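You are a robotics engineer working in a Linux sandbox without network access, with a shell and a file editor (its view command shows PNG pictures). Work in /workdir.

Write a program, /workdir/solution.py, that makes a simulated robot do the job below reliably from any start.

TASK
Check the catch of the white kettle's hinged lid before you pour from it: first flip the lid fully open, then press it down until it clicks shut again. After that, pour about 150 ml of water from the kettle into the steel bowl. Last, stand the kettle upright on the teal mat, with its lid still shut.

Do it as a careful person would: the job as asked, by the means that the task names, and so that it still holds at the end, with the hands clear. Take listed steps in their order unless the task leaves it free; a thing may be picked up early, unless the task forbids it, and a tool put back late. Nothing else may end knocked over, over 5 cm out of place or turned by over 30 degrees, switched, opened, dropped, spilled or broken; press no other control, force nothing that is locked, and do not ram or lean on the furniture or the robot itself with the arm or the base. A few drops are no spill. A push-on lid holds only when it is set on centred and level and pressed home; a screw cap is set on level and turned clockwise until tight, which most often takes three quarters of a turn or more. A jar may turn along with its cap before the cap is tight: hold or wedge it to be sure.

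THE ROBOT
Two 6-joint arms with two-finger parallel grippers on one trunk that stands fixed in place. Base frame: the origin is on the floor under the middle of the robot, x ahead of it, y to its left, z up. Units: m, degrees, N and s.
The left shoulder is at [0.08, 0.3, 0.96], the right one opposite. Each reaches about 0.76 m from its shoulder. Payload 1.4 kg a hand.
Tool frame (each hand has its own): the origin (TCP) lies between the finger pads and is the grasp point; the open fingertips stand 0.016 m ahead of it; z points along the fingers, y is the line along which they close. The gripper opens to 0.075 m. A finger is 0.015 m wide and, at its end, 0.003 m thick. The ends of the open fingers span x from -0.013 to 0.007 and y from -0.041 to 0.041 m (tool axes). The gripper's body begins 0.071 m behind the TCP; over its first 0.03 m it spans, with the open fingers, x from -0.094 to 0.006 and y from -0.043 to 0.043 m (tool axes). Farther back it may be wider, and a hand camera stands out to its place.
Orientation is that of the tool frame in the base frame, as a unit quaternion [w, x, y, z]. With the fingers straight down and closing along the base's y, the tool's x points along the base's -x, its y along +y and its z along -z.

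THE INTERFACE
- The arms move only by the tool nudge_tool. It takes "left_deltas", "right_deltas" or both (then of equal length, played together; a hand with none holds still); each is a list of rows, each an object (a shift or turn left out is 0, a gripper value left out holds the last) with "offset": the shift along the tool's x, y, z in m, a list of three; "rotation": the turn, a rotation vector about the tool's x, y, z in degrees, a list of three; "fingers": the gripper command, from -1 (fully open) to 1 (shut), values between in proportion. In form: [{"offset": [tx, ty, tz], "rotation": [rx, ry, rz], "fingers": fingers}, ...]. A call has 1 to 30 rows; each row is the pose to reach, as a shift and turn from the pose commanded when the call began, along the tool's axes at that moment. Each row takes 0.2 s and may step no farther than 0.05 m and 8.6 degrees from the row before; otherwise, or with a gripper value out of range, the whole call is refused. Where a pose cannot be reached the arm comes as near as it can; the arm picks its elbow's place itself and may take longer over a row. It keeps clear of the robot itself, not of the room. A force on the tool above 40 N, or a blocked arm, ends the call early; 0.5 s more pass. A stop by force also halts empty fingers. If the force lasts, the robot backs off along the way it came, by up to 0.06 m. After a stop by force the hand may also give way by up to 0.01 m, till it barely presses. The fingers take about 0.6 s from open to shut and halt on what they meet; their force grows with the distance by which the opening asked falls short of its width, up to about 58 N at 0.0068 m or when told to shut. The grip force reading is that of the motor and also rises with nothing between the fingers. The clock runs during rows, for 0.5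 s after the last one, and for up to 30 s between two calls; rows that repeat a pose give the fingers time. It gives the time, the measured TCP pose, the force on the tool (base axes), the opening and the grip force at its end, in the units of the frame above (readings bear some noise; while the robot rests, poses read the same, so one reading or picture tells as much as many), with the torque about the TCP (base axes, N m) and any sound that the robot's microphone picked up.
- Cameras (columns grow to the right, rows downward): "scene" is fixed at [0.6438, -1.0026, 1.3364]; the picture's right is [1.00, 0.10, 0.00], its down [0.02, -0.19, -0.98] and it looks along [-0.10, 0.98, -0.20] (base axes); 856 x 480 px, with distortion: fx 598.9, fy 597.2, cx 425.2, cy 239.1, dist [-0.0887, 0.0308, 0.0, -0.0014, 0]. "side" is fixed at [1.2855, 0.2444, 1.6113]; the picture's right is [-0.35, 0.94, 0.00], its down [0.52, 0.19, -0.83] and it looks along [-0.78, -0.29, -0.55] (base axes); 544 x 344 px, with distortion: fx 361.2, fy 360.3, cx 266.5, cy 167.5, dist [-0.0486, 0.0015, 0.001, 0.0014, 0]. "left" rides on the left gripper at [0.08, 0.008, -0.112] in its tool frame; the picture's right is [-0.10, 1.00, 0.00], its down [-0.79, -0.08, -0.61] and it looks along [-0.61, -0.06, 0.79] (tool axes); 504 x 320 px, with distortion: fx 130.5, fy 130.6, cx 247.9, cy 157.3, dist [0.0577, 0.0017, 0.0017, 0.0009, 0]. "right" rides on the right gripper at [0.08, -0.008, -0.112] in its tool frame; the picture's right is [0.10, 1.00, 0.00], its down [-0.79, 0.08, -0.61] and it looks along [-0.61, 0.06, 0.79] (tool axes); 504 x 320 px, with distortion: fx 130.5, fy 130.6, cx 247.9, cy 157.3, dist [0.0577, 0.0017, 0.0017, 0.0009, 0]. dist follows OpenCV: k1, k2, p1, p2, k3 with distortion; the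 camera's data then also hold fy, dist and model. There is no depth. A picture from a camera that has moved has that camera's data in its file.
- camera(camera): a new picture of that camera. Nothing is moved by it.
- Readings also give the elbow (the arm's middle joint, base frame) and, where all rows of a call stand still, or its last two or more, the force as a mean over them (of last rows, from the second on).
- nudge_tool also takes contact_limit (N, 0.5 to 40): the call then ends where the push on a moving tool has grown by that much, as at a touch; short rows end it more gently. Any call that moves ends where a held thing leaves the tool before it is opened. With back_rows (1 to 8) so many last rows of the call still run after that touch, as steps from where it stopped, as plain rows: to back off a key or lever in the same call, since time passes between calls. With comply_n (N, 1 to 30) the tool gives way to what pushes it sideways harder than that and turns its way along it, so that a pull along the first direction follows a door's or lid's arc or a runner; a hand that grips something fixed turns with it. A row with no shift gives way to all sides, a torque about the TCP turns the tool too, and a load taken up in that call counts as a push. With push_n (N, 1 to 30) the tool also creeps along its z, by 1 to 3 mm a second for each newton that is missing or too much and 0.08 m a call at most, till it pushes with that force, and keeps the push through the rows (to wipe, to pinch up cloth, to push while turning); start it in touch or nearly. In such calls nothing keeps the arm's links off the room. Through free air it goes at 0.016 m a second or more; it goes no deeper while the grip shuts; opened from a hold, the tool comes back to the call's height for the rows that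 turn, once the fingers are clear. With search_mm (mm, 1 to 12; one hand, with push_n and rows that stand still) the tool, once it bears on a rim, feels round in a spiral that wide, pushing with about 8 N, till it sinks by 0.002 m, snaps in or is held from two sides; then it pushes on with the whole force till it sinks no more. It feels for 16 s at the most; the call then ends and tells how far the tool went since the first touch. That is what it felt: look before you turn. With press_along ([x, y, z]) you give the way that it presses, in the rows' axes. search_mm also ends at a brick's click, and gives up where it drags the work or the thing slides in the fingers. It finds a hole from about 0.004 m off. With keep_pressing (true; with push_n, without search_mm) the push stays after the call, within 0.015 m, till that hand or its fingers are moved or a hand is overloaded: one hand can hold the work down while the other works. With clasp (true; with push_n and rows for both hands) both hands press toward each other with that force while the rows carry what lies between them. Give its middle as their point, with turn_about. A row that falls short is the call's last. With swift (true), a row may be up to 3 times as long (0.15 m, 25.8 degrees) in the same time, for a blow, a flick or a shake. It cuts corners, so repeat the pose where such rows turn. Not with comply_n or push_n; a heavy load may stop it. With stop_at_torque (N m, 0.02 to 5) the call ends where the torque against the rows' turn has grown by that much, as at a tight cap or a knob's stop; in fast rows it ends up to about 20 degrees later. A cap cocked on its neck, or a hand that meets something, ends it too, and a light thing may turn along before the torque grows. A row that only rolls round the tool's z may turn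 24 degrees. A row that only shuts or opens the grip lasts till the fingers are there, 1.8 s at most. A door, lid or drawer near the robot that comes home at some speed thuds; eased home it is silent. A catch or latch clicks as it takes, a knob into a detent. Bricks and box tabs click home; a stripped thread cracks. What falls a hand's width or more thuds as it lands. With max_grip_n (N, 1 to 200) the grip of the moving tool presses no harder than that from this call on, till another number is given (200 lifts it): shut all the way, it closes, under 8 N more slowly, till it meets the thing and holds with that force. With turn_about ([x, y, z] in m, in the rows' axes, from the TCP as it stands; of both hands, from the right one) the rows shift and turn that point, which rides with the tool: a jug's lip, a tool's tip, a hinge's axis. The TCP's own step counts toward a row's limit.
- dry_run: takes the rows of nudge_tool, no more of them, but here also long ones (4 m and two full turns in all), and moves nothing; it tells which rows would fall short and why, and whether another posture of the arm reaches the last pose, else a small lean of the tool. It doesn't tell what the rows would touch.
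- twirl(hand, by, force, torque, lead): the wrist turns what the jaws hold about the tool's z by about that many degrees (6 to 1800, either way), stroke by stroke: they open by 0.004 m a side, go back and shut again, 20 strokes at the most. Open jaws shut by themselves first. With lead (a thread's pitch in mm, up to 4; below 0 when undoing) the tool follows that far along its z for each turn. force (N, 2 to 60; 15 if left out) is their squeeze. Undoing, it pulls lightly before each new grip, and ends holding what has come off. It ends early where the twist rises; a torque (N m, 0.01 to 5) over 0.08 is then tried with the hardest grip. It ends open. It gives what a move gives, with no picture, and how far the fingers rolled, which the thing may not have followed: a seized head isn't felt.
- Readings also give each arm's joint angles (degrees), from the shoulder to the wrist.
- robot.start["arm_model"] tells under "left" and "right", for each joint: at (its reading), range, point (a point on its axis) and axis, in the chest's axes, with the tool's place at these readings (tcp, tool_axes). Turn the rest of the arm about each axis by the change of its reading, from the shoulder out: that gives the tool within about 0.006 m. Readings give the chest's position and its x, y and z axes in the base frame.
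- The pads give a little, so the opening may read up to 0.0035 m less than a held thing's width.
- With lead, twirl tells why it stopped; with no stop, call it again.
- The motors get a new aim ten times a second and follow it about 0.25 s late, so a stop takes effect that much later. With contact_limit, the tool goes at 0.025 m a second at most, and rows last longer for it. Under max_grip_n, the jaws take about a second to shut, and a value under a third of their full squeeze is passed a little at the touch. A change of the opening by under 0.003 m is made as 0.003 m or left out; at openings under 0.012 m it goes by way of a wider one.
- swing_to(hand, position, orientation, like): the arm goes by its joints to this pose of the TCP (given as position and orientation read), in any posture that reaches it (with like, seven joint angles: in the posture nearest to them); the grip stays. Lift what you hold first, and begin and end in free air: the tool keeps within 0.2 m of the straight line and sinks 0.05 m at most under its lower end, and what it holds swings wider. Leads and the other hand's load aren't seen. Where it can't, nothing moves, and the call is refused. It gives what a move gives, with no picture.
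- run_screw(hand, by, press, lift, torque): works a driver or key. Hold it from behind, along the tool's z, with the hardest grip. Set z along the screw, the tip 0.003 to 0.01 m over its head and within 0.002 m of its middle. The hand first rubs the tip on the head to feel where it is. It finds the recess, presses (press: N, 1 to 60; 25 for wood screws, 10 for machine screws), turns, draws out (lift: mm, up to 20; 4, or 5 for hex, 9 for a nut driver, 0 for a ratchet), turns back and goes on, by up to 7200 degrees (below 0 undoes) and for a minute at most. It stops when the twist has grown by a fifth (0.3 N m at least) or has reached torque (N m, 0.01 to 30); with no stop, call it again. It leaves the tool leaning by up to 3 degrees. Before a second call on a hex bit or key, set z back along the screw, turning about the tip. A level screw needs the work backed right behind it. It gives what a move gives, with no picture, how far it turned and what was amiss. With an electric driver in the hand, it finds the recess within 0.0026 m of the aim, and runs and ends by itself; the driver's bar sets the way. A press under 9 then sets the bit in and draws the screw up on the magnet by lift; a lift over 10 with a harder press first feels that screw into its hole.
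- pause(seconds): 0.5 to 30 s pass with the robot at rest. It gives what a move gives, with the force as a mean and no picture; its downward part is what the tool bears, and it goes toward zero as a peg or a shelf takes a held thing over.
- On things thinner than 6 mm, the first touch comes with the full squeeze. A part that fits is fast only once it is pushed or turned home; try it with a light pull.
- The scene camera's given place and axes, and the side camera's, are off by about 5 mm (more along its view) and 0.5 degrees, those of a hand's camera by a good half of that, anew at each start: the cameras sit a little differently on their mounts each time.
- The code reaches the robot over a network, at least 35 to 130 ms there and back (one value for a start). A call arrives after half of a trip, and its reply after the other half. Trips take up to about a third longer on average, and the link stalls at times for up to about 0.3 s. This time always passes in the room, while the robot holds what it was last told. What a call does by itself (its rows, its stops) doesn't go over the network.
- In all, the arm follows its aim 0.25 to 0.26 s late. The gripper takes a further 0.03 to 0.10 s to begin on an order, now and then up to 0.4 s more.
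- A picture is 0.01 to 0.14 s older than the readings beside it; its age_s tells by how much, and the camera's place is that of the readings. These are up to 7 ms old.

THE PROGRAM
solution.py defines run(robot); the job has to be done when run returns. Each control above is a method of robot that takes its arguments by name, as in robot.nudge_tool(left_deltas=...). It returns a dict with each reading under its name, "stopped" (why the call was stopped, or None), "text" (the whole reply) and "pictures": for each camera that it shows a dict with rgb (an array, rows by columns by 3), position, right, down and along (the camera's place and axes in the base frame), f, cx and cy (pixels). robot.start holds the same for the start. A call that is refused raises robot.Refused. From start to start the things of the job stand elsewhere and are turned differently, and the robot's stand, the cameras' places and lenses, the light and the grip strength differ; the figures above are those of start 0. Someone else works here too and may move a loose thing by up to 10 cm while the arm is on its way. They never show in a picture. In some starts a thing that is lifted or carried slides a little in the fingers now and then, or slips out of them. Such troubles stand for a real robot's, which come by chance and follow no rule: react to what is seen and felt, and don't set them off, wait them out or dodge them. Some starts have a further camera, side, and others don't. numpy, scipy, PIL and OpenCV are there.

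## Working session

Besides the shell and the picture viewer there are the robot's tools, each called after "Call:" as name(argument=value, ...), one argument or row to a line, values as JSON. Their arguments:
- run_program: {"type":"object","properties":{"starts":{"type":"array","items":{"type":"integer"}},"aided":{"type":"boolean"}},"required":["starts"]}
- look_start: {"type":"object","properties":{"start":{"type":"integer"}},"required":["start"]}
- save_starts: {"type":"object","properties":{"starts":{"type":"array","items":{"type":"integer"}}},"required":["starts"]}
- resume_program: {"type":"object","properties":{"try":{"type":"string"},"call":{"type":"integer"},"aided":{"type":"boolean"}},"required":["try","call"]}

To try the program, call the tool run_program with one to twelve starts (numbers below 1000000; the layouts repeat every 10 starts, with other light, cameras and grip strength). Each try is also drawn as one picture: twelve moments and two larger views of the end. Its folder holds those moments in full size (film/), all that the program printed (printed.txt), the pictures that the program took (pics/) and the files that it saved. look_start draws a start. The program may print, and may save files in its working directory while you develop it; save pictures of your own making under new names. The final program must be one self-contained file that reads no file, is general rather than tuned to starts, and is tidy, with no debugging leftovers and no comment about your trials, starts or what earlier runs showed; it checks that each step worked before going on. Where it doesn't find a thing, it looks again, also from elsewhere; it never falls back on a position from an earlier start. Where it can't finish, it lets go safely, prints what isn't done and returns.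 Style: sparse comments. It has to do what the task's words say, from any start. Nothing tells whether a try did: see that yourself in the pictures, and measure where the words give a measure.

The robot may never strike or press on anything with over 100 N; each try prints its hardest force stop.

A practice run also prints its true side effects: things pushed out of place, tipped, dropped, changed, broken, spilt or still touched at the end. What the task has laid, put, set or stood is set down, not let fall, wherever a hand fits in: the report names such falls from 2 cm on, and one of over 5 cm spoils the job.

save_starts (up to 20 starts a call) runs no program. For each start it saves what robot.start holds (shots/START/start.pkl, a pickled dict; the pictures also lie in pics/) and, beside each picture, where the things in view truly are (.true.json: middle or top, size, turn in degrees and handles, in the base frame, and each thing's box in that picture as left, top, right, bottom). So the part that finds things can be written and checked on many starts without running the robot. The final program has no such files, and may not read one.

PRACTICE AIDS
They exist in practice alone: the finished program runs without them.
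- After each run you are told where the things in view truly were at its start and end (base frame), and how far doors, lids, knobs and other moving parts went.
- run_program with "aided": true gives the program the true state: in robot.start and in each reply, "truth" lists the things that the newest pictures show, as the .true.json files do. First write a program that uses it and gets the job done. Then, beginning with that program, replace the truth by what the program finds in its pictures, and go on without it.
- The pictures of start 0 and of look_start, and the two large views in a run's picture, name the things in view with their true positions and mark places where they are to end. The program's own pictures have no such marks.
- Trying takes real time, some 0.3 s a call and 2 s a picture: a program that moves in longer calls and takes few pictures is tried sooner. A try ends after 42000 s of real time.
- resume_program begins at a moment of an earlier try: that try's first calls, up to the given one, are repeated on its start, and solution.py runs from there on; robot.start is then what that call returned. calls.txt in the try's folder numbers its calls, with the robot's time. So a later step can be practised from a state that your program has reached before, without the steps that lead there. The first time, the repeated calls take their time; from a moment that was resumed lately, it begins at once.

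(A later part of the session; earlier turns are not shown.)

View /workdir/tmp/a.png

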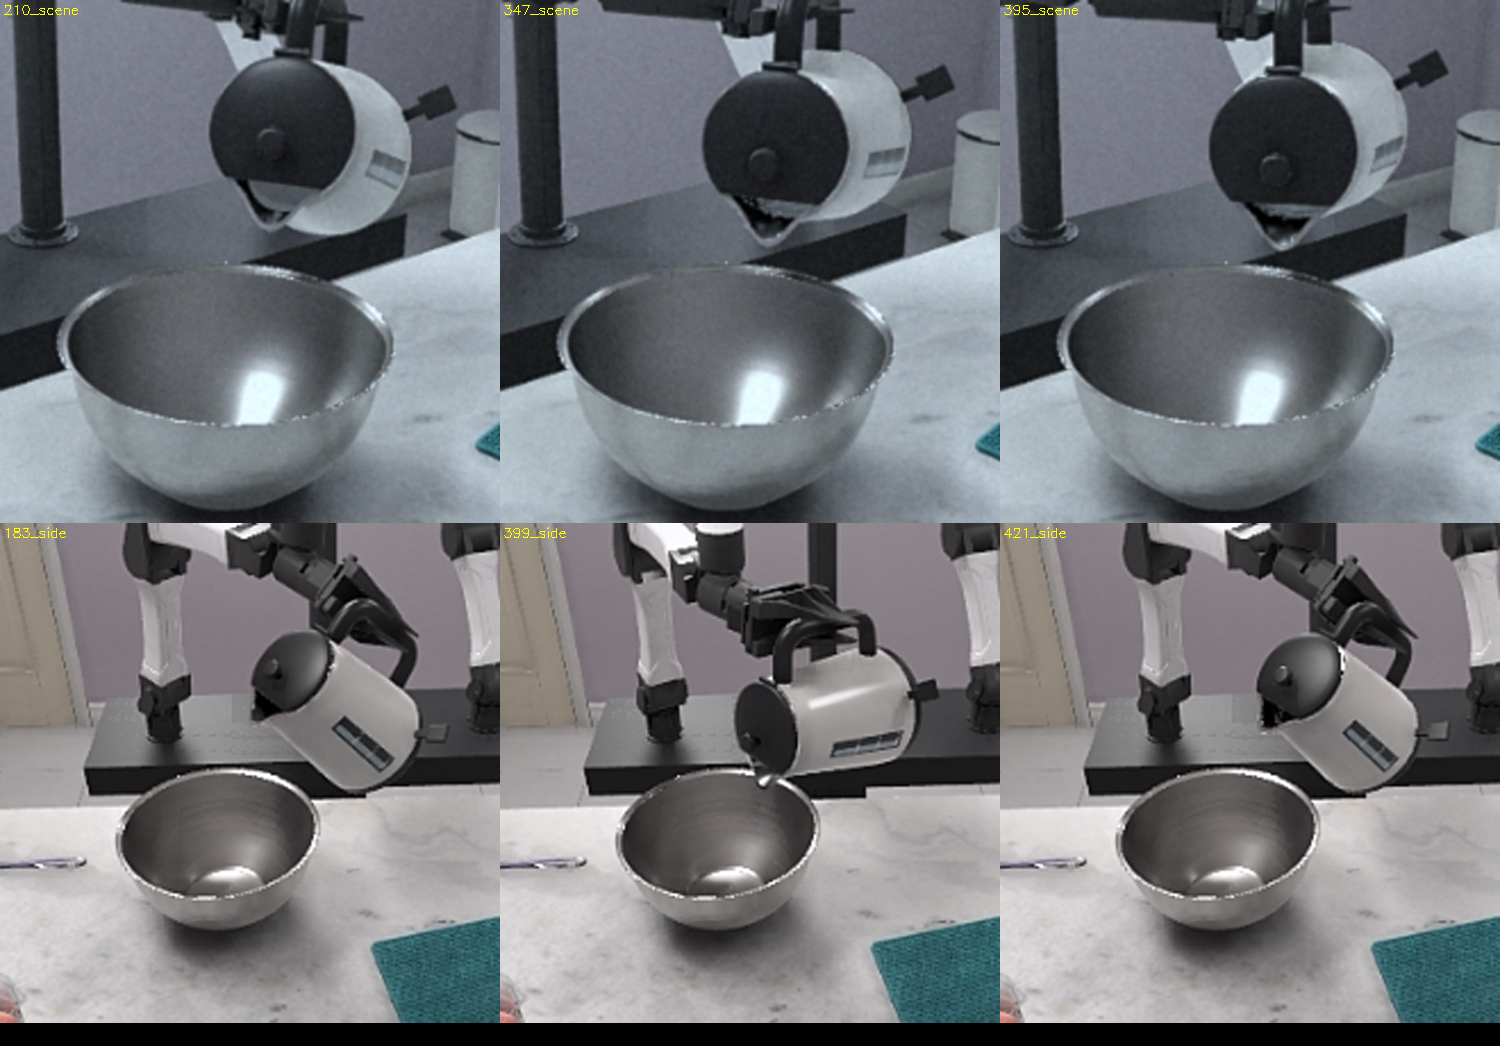

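View /workdir/runs/019_start2/film.png

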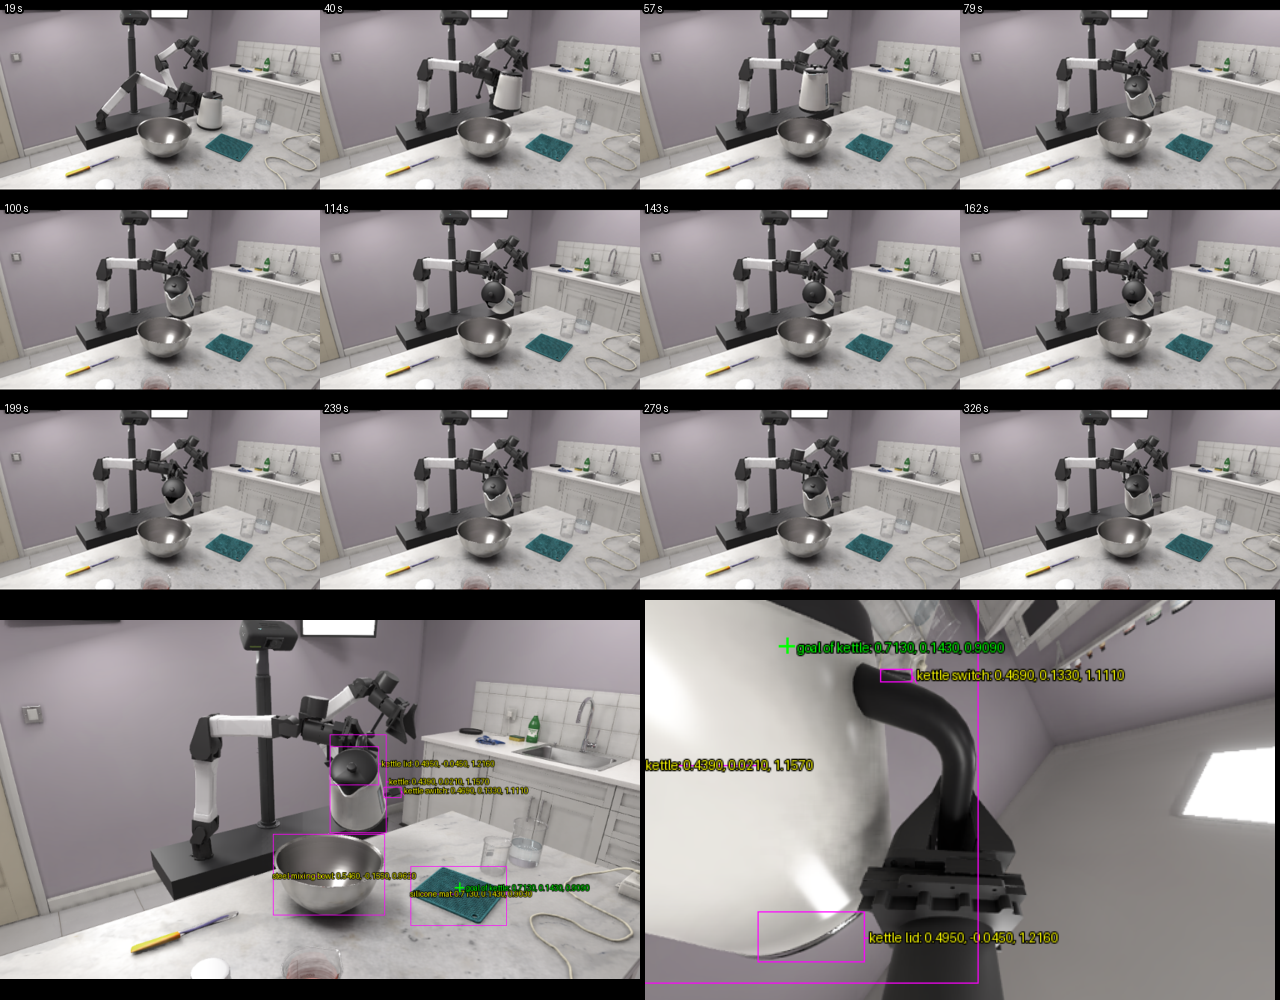

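```bash
cd /workdir; ls dev; ls runs | tail -5; cat dev/mk.sh; cat dev/kin.py dev/rob0.py
```

```text
arm1.py
arm2.py
cam.py
common.py
dv.py
e1.py
e10.py
e11.py
e12.py
e13.py
e14.py
e15.py
e2.py
e3.py
e4.py
e5.py
e6.py
e7.py
e8.py
e9.py
fit.py
grip0.py
kin.py
kmodel.py
mk.sh
mont.py
rob0.py
servo0.py
showshots.py
t_ba.py
t_f.py
t_k.py
t_kin.py
t_map.py
t_off.py
t_pour.py
t_reach.py
015_start2
016_start2
017_start2
018_start2
019_start2
#!/bin/bash
cd /workdir/dev; cat kin.py rob0.py "$@" > ../solution.py; python3 -m py_compile ../solution.py
import numpy as np
from scipy.spatial.transform import Rotation as Rot


def unit(v):
    v = np.asarray(v, float)
    return v / np.linalg.norm(v, axis=-1, keepdims=True)


def turn(axis, deg):
    return Rot.from_rotvec(np.multiply.outer(np.radians(deg), unit(axis))).as_matrix()


def pose(R, p):
    R, p = np.asarray(R, float), np.asarray(p, float)
    T = np.zeros(np.broadcast_shapes(R.shape[:-2], p.shape[:-1]) + (4, 4))
    T[..., :3, :3], T[..., :3, 3], T[..., 3, 3] = R, p, 1
    return T


def about(point, axis, deg):
    R = turn(axis, deg)
    return pose(R, np.asarray(point, float) - R @ np.asarray(point, float))


def apply(T, p):
    return np.asarray(p, float) @ np.swapaxes(T[..., :3, :3], -1, -2) + (T[..., None, :3, 3] if np.ndim(p) > 1 else T[..., :3, 3])


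def wrap(deg):
    return (np.asarray(deg) + 180) % 360 - 180


inv = np.linalg.inv
X, Y, Z = np.eye(3)
STIFFNESS = np.array([80, 80, 80, 10, 10, 10.])  # N m per radian


class Chain:
    """Kinematics of one arm: yaw, three pitches, wrist yaw, roll."""

    def __init__(self, start, side):
        m = start["arm_model"][side]
        keep = [0, 1, 3, 4, 5, 6]
        chest = pose(np.array(start["chest axes"]).T, start["chest position"])
        self.at = np.array(m["at"])[keep]
        self.lo, self.hi = np.array(m["range"])[keep].T
        self.point = apply(chest, np.array(m["point"])[keep])
        self.axis = unit(np.array(m["axis"])[keep] @ chest[:3, :3].T)
        self.tool = chest @ pose(Rot.from_matrix(np.array(m["tool_axes"]).T).as_matrix(), m["tcp"])
        links = self.links(np.array([0, 0, 90, 90, 90, 0.]))
        P = np.array([apply(links[i], self.point[i]) for i in range(6)])
        A = np.array([links[i][:3, :3] @ self.axis[i] for i in range(6)])
        self.T0 = links[5] @ self.tool
        self.sign = np.sign([A[0, 2], A[4, 0], A[5, 2]])
        wrist = np.array([P[5, 0], P[5, 1], P[4, 2]])
        self.wrist = apply(inv(self.T0), wrist)
        self.base, self.shoulder = P[0], P[1]
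        self.upper = np.linalg.norm(P[2] - P[1])
        self.fore = np.linalg.norm(P[3] - P[2])
        self.crook = np.degrees(np.arctan2(*(P[3] - P[2])[[2, 0]]))
        self.neck = np.linalg.norm(wrist - P[3])

    def links(self, q):
        q = np.asarray(q, float)
        T, out = np.eye(4), []
        for i in range(6):
            T = T @ about(self.point[i], self.axis[i], q[..., i] - self.at[i])
            out.append(T)
        return out

    def fk(self, q):
        return self.links(q)[5] @ self.tool

    def ik(self, T):
        """Joint angles for tool poses, and the margin to the nearest limit in degrees."""
        w = apply(T, self.wrist) - self.base
        yaw = np.degrees(np.arctan2(w[..., 1], w[..., 0]))
        R = turn(Z, -yaw) @ T[..., :3, :3]
        z = R[..., 2]
        pitch = np.degrees(np.arctan2(z[..., 0], z[..., 2])) % 360
        side = np.degrees(np.arcsin(np.clip(z[..., 1], -1, 1)))
        R = turn(X, -side) @ turn(Y, 180 - pitch) @ R @ self.T0[:3, :3].T
        roll = np.degrees(np.arctan2(R[..., 1, 0], R[..., 0, 0]))
        off = self.shoulder - self.base
        r = np.hypot(w[..., 0], w[..., 1]) - off[0] - self.neck * np.sin(np.radians(pitch))
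        h = w[..., 2] - off[2] - self.neck * np.cos(np.radians(pitch))
        d = np.hypot(r, h)
        c = (d * d - self.upper ** 2 - self.fore ** 2) / (2 * self.upper * self.fore)
        bend = np.arccos(np.clip(c, -1, 1))
        lean = np.degrees(np.arctan2(r, h) - np.arctan2(self.fore * np.sin(bend), self.upper + self.fore * np.cos(bend)))
        elbow = np.degrees(bend) + self.crook
        q = np.stack([yaw * self.sign[0], lean, elbow, wrap(pitch - lean - elbow), 90 + side * self.sign[1], roll * self.sign[2]], -1)
        margin = np.minimum(q - self.lo, self.hi - q).min(-1)
        return q, np.minimum(margin, (0.97 - c) * 150)

    def sag(self, q, force, point):
        """How far each joint gives, in degrees, under a force (base axes) at a point (tool axes)."""
        links = self.links(q)
        p = apply(links[5] @ self.tool, point)
        torque = [np.sum(T[..., :3, :3] @ a * np.cross(p - apply(T, o), force), -1) for T, a, o in zip(links, self.axis, self.point)]
        return np.degrees(np.stack(torque, -1) / STIFFNESS)
import pickle
np.set_printoptions(precision=4, suppress=True, linewidth=170)

def quat(R):
    return np.roll(Rot.from_matrix(R).as_quat(), 1).tolist()

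def read_pose(r, side):
    return pose(Rot.from_quat(np.roll(r[side + "_orientation"], -1)).as_matrix(), r[side + "_position"])

def gap(A, B):
    turned = Rot.from_matrix(np.swapaxes(A[..., :3, :3], -1, -2) @ B[..., :3, :3])
    return np.linalg.norm(A[..., :3, 3] - B[..., :3, 3], axis=-1), np.degrees(turned.magnitude())

def blend(A, B, t):
    t = np.asarray(t, float)[..., None]
    v = Rot.from_matrix(np.swapaxes(A[..., :3, :3], -1, -2) @ B[..., :3, :3]).as_rotvec()
    return pose(A[..., :3, :3] @ Rot.from_rotvec(v * t).as_matrix(), A[..., :3, 3] * (1 - t) + B[..., :3, 3] * t)

def tool(z, y, p):
    z = unit(z); y = unit(np.asarray(y, float) - z * np.dot(y, z))
    return pose(np.stack([np.cross(y, z), y, z], 1), p)

def shift(T, d):
    return pose(T[:3, :3], T[:3, 3] + d)

def things(r):
    return {t['name']: t for t in r.get('truth') or []}

def kettle_frame(th):
    l = th['kettle lid']; k = th['kettle']
    d = np.array(k['handles'][0][:2]) - k['centre'][:2]
    yaw = np.degrees(np.arctan2(d[1], d[0]))
    c = np.array(k['centre'][:2]) - 0.028 * unit(d)
    return pose(turn(Z, yaw), [c[0], c[1], k['foot_top_z'][0]])

def G(beta, flip, p, psi=0):
    z = np.array([-np.cos(np.radians(beta)), 0, -np.sin(np.radians(beta))]); y = Y * flip
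    return pose(turn(Z, psi) @ np.stack([np.cross(y, z), y, z], 1), p)
```

```bash
cd /workdir/dev; cat arm2.py servo0.py cam.py grip0.py
```

```text
class Arm:
    """One arm. goal is where the tool should read; the command leads it by the give of the joints."""

    def __init__(self, robot, side, shared):
        self.robot, self.side, self.shared = robot, side, shared
        self.chain = Chain(robot.start, side)
        self.command = self.goal = self.now
        self.bias = np.zeros(6)
        self.force, self.point = np.zeros(3), np.zeros(3)

    def read(self, name):
        return self.shared["reply"][f"{self.side}_{name}"]

    @property
    def now(self):
        return read_pose(self.shared["reply"], self.side)

    def joints(self, T):
        return self.chain.ik(T)[0]

    def lag(self):
        return self.joints(self.now) - self.joints(self.command)

    def error(self):
        return self.joints(self.goal) - self.joints(self.now)

    def aim(self, T, force, point):
        q = self.joints(T)
        q = q - self.chain.sag(q, force, point) + self.bias
        return self.chain.fk(np.clip(q, self.chain.lo + 0.3, self.chain.hi - 0.3))

    def note(self, reply):
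        self.shared["reply"] = reply
        ex = [l for l in reply['text'].split('\n') if l and not l.startswith(('left_', 'right_', 'time_s', 'chest', 'left joints', 'right joints', 'stops so far'))]
        if ex: print('      >>', self.side, round(reply['time_s'], 1), ex)
        if 'out of reach' in reply['text']:
            raise RuntimeError(reply['text'])
        if reply["stopped"]:
            self.command = self.goal = self.now
            self.bias, self.force = np.zeros(6), np.zeros(3)

    def rows(self, poses, fingers=None, **options):
        for i in range(0, len(poses), 30):
            rows = []
            for T in poses[i:i + 30]:
                D = inv(self.command) @ T
                rows.append({"offset": D[:3, 3].tolist(), "rotation": np.degrees(Rot.from_matrix(D[:3, :3]).as_rotvec()).tolist()})
                if fingers is not None:
                    rows[-1]["fingers"] = fingers
            reply = self.robot.nudge_tool(**{self.side + "_deltas": rows}, **options)
            self.command = T
            self.note(reply)
            if reply["stopped"]:
                break

    def hop(self, T):
        q = np.insert(self.joints(T), 2, 0)
        reply = self.robot.swing_to(hand=self.side, position=T[:3, 3].tolist(), orientation=quat(T[:3, :3]), like=q.tolist())
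        self.command = T
        self.note(reply)

    def go(self, *targets, force=None, point=None, by_joints=False, step=0.03, deg=6, **options):
        force = self.force if force is None else np.asarray(force, float)
        point = self.point if point is None else point
        way, fine = [self.goal, *targets], []
        t = np.linspace(0, 1, 31)[1:]
        for A, B in zip(way, way[1:]):
            if by_joints:
                fine.append(self.chain.fk(self.joints(A) + np.outer(t, self.joints(B) - self.joints(A))))
            else:
                fine.append(blend(A, B, t))
        fine = np.concatenate(fine)
        t = np.linspace(0, 1, len(fine) + 1)[1:, None]
        aims = self.aim(fine, self.force + t * (force - self.force), point)
        aims = np.concatenate([self.command[None], aims])
        d, a = gap(aims[:-1], aims[1:])
        s = np.r_[0, np.cumsum(np.maximum(d / step, a / deg) + 1e-9)]
        at = np.interp(np.linspace(0, s[-1], int(np.ceil(s[-1])) + 1)[1:], s, np.arange(len(s)))
        k = np.minimum(at.astype(int), len(s) - 2)
        poses = blend(aims[k], aims[k + 1], at - k)
        self.goal, self.force, self.point = way[-1], force, point
        if np.abs(self.joints(self.goal) - self.joints(poses[-1])).max() < 6:
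            self.rows(poses, **options)
        else:
            for T in poses:
                self.hop(T)

    def move(self, *targets, **options):
        self.go(*targets, by_joints=True, **options)

    def settle(self, *targets, tol=0.002, tries=4, **options):
        if targets:
            self.go(*targets, **options)
        for _ in range(tries):
            d, a = gap(self.goal, self.now)
            if d < tol and a < tol * 700:
                break
            self.bias += 0.9 * self.error()
            self.go(self.goal)

    def grip(self, fingers, **options):
        self.rows([self.command] * 2, fingers, **options)

    def wait(self, seconds):
        self.note(self.robot.pause(seconds=seconds))

    def anchor(self):
        """Takes the pose that is read as the goal, with the command left as it is."""
        self.goal = self.now
        q = self.joints(self.goal)
        self.bias = self.joints(self.command) - q + self.chain.sag(q, self.force, self.point)

    @property
    def r(self): return self.shared['reply']
    def q(self): return np.array(self.read("joint angles"))[[0, 1, 3, 4, 5, 6]]
    def log(self, tag='', pic=None):
        f = lambda v, n: np.array2string(np.asarray(v), precision=n, floatmode='fixed', suppress_small=True)
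        t = ''
        if pic:
            th = things(self.robot.camera(camera=pic))
            if 'kettle lid' in th: t = f"lid {th['kettle lid']['now']} {th['kettle lid']['centre']}"
            if 'kettle' in th: t += f" yaw {th['kettle']['yaw']} tilt {th['kettle']['tilt']} foot {th['kettle']['foot_top_z'][0]}"
        print(f"{tag:8s} {self.r['time_s']:.1f} {self.side[0]} err {f((self.now[:3,3]-self.goal[:3,3])*1000,0)} {f(-self.error(),1)} lag {f(self.lag(),2)} F {self.read('wrist_force')} M {self.read('moment')} gap {self.read('finger_gap')} {t}")

def take_B(A, K, s, beta=15):
    g = GB(s, beta); back = -s * Y
    A.move(K @ shift(g, back * 0.10 + [0.02, 0, 0.08]))
    K = look(A, K, True)
    A.settle(K @ shift(g, back * 0.08 + [0, 0, 0.015]), tol=0.003, fingers=-0.3); K = look(A, K)
    A.settle(K @ shift(g, back * 0.045 + [0, 0, 0.004])); K = look(A, K)
    A.settle(K @ g); K = look(A, K)
    A.grip(1); A.log('handle'); return look(A, K)
SHOTS = []
def snap(robot, name, tag=''):
    r = robot.camera(camera=name)
    return r
def look(arm, K, first=False, tag='', outline=None):
    r = snap(arm.robot, arm.side)
    pic = r['pictures'][arm.side]
    v = hand_view(pic, arm.now, arm.r[arm.side + '_finger_gap'])
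    outline = outline or kettle_outline
    res = []
    for i in range(12 if first else 1):
        d = np.random.RandomState(i).randn(3) * 0.012 * (i > 0)
        res.append(fit([v], outline, K, [0.015, 0.015, 0.015, 3, 3, 4], start=shift(K, d), reaches=(12, 8, 6, 4, 3, 2, 2) if first else (6, 4, 3, 2, 2), centre=(0.05, 0, 0.15)))
    T, q, n = max(res, key=lambda x: x[1])
    SHOTS.append(dict(tag=tag, pic=pic, tool=arm.now, gap=arm.r[arm.side + '_finger_gap'], K=T, truth=r.get('truth'), q=arm.q()))
    pickle.dump(SHOTS, open('shots.pkl', 'wb'))
    rel = inv(T) @ arm.now
    print('   look', tag, round(q, 2), n, 'K', T[:3, 3], 'up', T[:3, 2], 'tool in K', rel[:3, 3], 'z', rel[:3, 2])
    return T
def settle(arm, T, tol=0.0015, n=4, **kw):
    arm.go(T, **kw)
    for i in range(n):
        d = T[:3, 3] - arm.now[:3, 3]
        if np.linalg.norm(d) < tol: break
        arm.go(shift(arm.cmd, d * 0.8), **kw)
def lid_T(a):
    return about([0.058, 0, 0.199], Y, a)
def torques(arm):
    q = arm.q(); links = arm.chain.links(q); p = arm.now[:3, 3]
    F, M = np.array(arm.r[arm.side + '_wrist_force']), np.array(arm.r[arm.side + '_moment'])
    J = []
    for i in range(6):
        a = links[i][:3, :3] @ arm.chain.axis[i]; o = apply(links[i], arm.chain.point[i])
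        J.append(np.r_[np.cross(a, p - o), a])
    J = np.array(J)
    return J @ np.r_[F, M], J
def jlog(arm, tag, pic=True):
    arm.r = arm.robot.pause(seconds=0.6)
    tau, J = torques(arm)
    dq = arm.q() - arm.chain.ik(arm.cmd)[0]
    s = ''
    if pic:
        th = things(snap(arm.robot, 'scene'))
        if 'kettle lid' in th: s = f"lid {th['kettle lid']['now']} {th['kettle lid']['centre']}"
        if 'kettle' in th: s += f" tilt {th['kettle']['tilt']} foot {th['kettle']['foot_top_z'][0]}"
    f = lambda v, n: np.array2string(np.asarray(v), precision=n, floatmode='fixed', suppress_small=True)
    print(f"{tag:8s} dp {f((arm.now[:3,3]-arm.cmd[:3,3])*1000,0)} dq {f(dq,1)} tau {f(tau,2)} Jz {f(J[[1,2,3,4,5],2],2)} F {arm.r[arm.side+'_wrist_force']} gap {arm.r[arm.side+'_finger_gap']} {s}")
def both(A, TA, B, TB, n, **kw):
    args = {}
    for arm, T in ((A, TA), (B, TB)):
        rows = []
        for i in range(n):
            D = inv(arm.cmd) @ blend(arm.cmd, T, (i + 1) / n)
            rows.append({"offset": D[:3, 3].tolist(), "rotation": np.degrees(Rot.from_matrix(D[:3, :3]).as_rotvec()).tolist()})
        args[arm.side + '_deltas'] = rows
    r = A.robot.nudge_tool(**args, **kw)
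    for arm, T in ((A, TA), (B, TB)):
        arm.r = r; arm.cmd = arm.now if r['stopped'] else T
    ex = [l for l in r['text'].split('\n') if l and not l.startswith(('left', 'right', 'time_s', 'chest'))]
    if ex: print('      >>', ex)
    if 'out of reach' in r['text']: raise RuntimeError(r['text'])
    return r
def off(x, y, z): return pose(np.eye(3), [x, y, z])
def take_handle(R, K, g):
    R.move(K @ shift(g @ off(0, 0, -0.11), [0, 0, 0.05]))
    K = look(R, K, True)
    settle(R, K @ g @ off(0, 0, -0.08), tol=0.003); K = look(R, K)
    settle(R, K @ g @ off(0, 0, -0.03), fingers=-0.3); K = look(R, K)
    settle(R, K @ g); K = look(R, K)
    R.grip(1); R.log('handle'); return look(R, K)
def take_knob(L, K, psi, beta=45):
    at = G(beta, -1, [-0.016, 0, 0.2205], psi) @ off(0.002, 0, -0.008 if beta > 30 else -0.005)
    L.move(K @ shift(at @ off(0, 0, -0.06), [0, 0, 0.04]))
    K = look(L, K, True)
    settle(L, K @ shift(at, [0, 0, 0.03]), fingers=-0.2); K = look(L, K)
    settle(L, K @ shift(at, [0, 0, 0.01])); K = look(L, K)
    settle(L, K @ at); K = look(L, K)
    L.grip(1); L.log('gripped'); return look(L, K)
def GB(s, beta=15, d=0.028, z=0.085):
    g = pose(turn(Y, -3.9), [0, 0, 0]) @ G(beta, -1, [0, s * d, 0], -90 * s)
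    return shift(g, [0.1263, 0, z]) @ off(-0.002, 0, -0.016)
def take_B(A, K, s):
    g = GB(s); back = -s * Y
    A.move(K @ shift(g, back * 0.10 + [0.02, 0, 0.08]))
    K = look(A, K, True)
    settle(A, K @ shift(g, back * 0.08 + [0, 0, 0.015]), tol=0.003, fingers=-0.3); K = look(A, K)
    settle(A, K @ shift(g, back * 0.045 + [0, 0, 0.004])); K = look(A, K)
    settle(A, K @ g); K = look(A, K)
    A.grip(1); A.log('handle'); return look(A, K)
def tilt_pose(tip, az, th):
    return pose(turn(Z, az + 180) @ turn(Y, -th), tip) @ off(0.082, 0, -0.195)
import cv2
class View:
    """A picture with its camera: T takes camera coordinates to the base frame."""

    def __init__(self, pic):
        self.rgb = np.asarray(pic["rgb"])[..., :3]
        axes = np.array([pic["right"], pic["down"], pic["along"]], float).T
        self.T = pose(Rot.from_matrix(axes).as_matrix(), pic["position"])
        self.f = np.array([pic["f"], pic.get("fy", pic["f"])], float)
        self.c = np.array([pic["cx"], pic["cy"]], float)
        self.dist = np.array(pic.get("dist", [0] * 5), float)
        self.h, self.w = self.rgb.shape[:2]
        gray = cv2.GaussianBlur(self.rgb.astype(np.float32).mean(2), (0, 0), 0.6)
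        self.gray = gray / np.float32(np.percentile(gray, 90))
        self.mask = None

    def pixels(self, P):
        """Pixels of points given in camera coordinates."""
        n = P[..., :2] / np.maximum(P[..., 2:], 1e-3)
        x, y = n[..., 0], n[..., 1]
        k1, k2, p1, p2, k3 = self.dist
        r2 = np.minimum(x * x + y * y, 9 if k1 > 0 else 2.5)
        k = 1 + r2 * (k1 + r2 * (k2 + r2 * k3))
        d = np.stack([x * k + 2 * p1 * x * y + p2 * (r2 + 2 * x * x), y * k + p1 * (r2 + 2 * y * y) + 2 * p2 * x * y], -1)
        return d * self.f + self.c

    def project(self, P):
        return self.pixels((np.asarray(P, float) - self.T[:3, 3]) @ self.T[:3, :3])

    def rays(self, uv):
        uv = np.asarray(uv, float)
        n = (uv - self.c) / self.f
        for _ in range(30):
            P = np.concatenate([n, np.ones_like(n[..., :1])], -1)
            n = n + 0.6 * (uv - self.pixels(P)) / self.f
        return unit(P) @ self.T[:3, :3].T

    def on_plane(self, uv, z):
        d = self.rays(uv)
        return self.T[:3, 3] + d * ((z - self.T[2, 3]) / d[..., 2:])
def hand_view(pic, tool, opening):
    v = View(pic)
    v.mask = np.zeros((v.h, v.w), np.uint8)
    blocks = [[(x, y, z) for x in (-0.095, 0.008) for y in (-0.05, 0.05) for z in (-0.1, -0.06)] + [(x, y, -0.16) for x in (-0.07, -0.01) for y in (-0.03, 0.03)]]
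    for s in (1, -1):
        blocks.append([(x, s * (opening / 2 + y), z) for x, y, z in [(0.003, 0, 0.017), (-0.011, 0, 0.017), (0.003, 0.004, 0.017), (-0.011, 0.004, 0.017),
                      (0.008, 0, -0.07), (0.008, 0.032, -0.07), (-0.095, 0, -0.06), (-0.095, 0.025, -0.06)]])
    for b in blocks:
        cv2.fillConvexPoly(v.mask, cv2.convexHull(v.project(apply(tool, b)).round().astype(np.int32)), 255)
    v.mask = cv2.dilate(v.mask, np.ones((9, 9), np.uint8))
    return v
```

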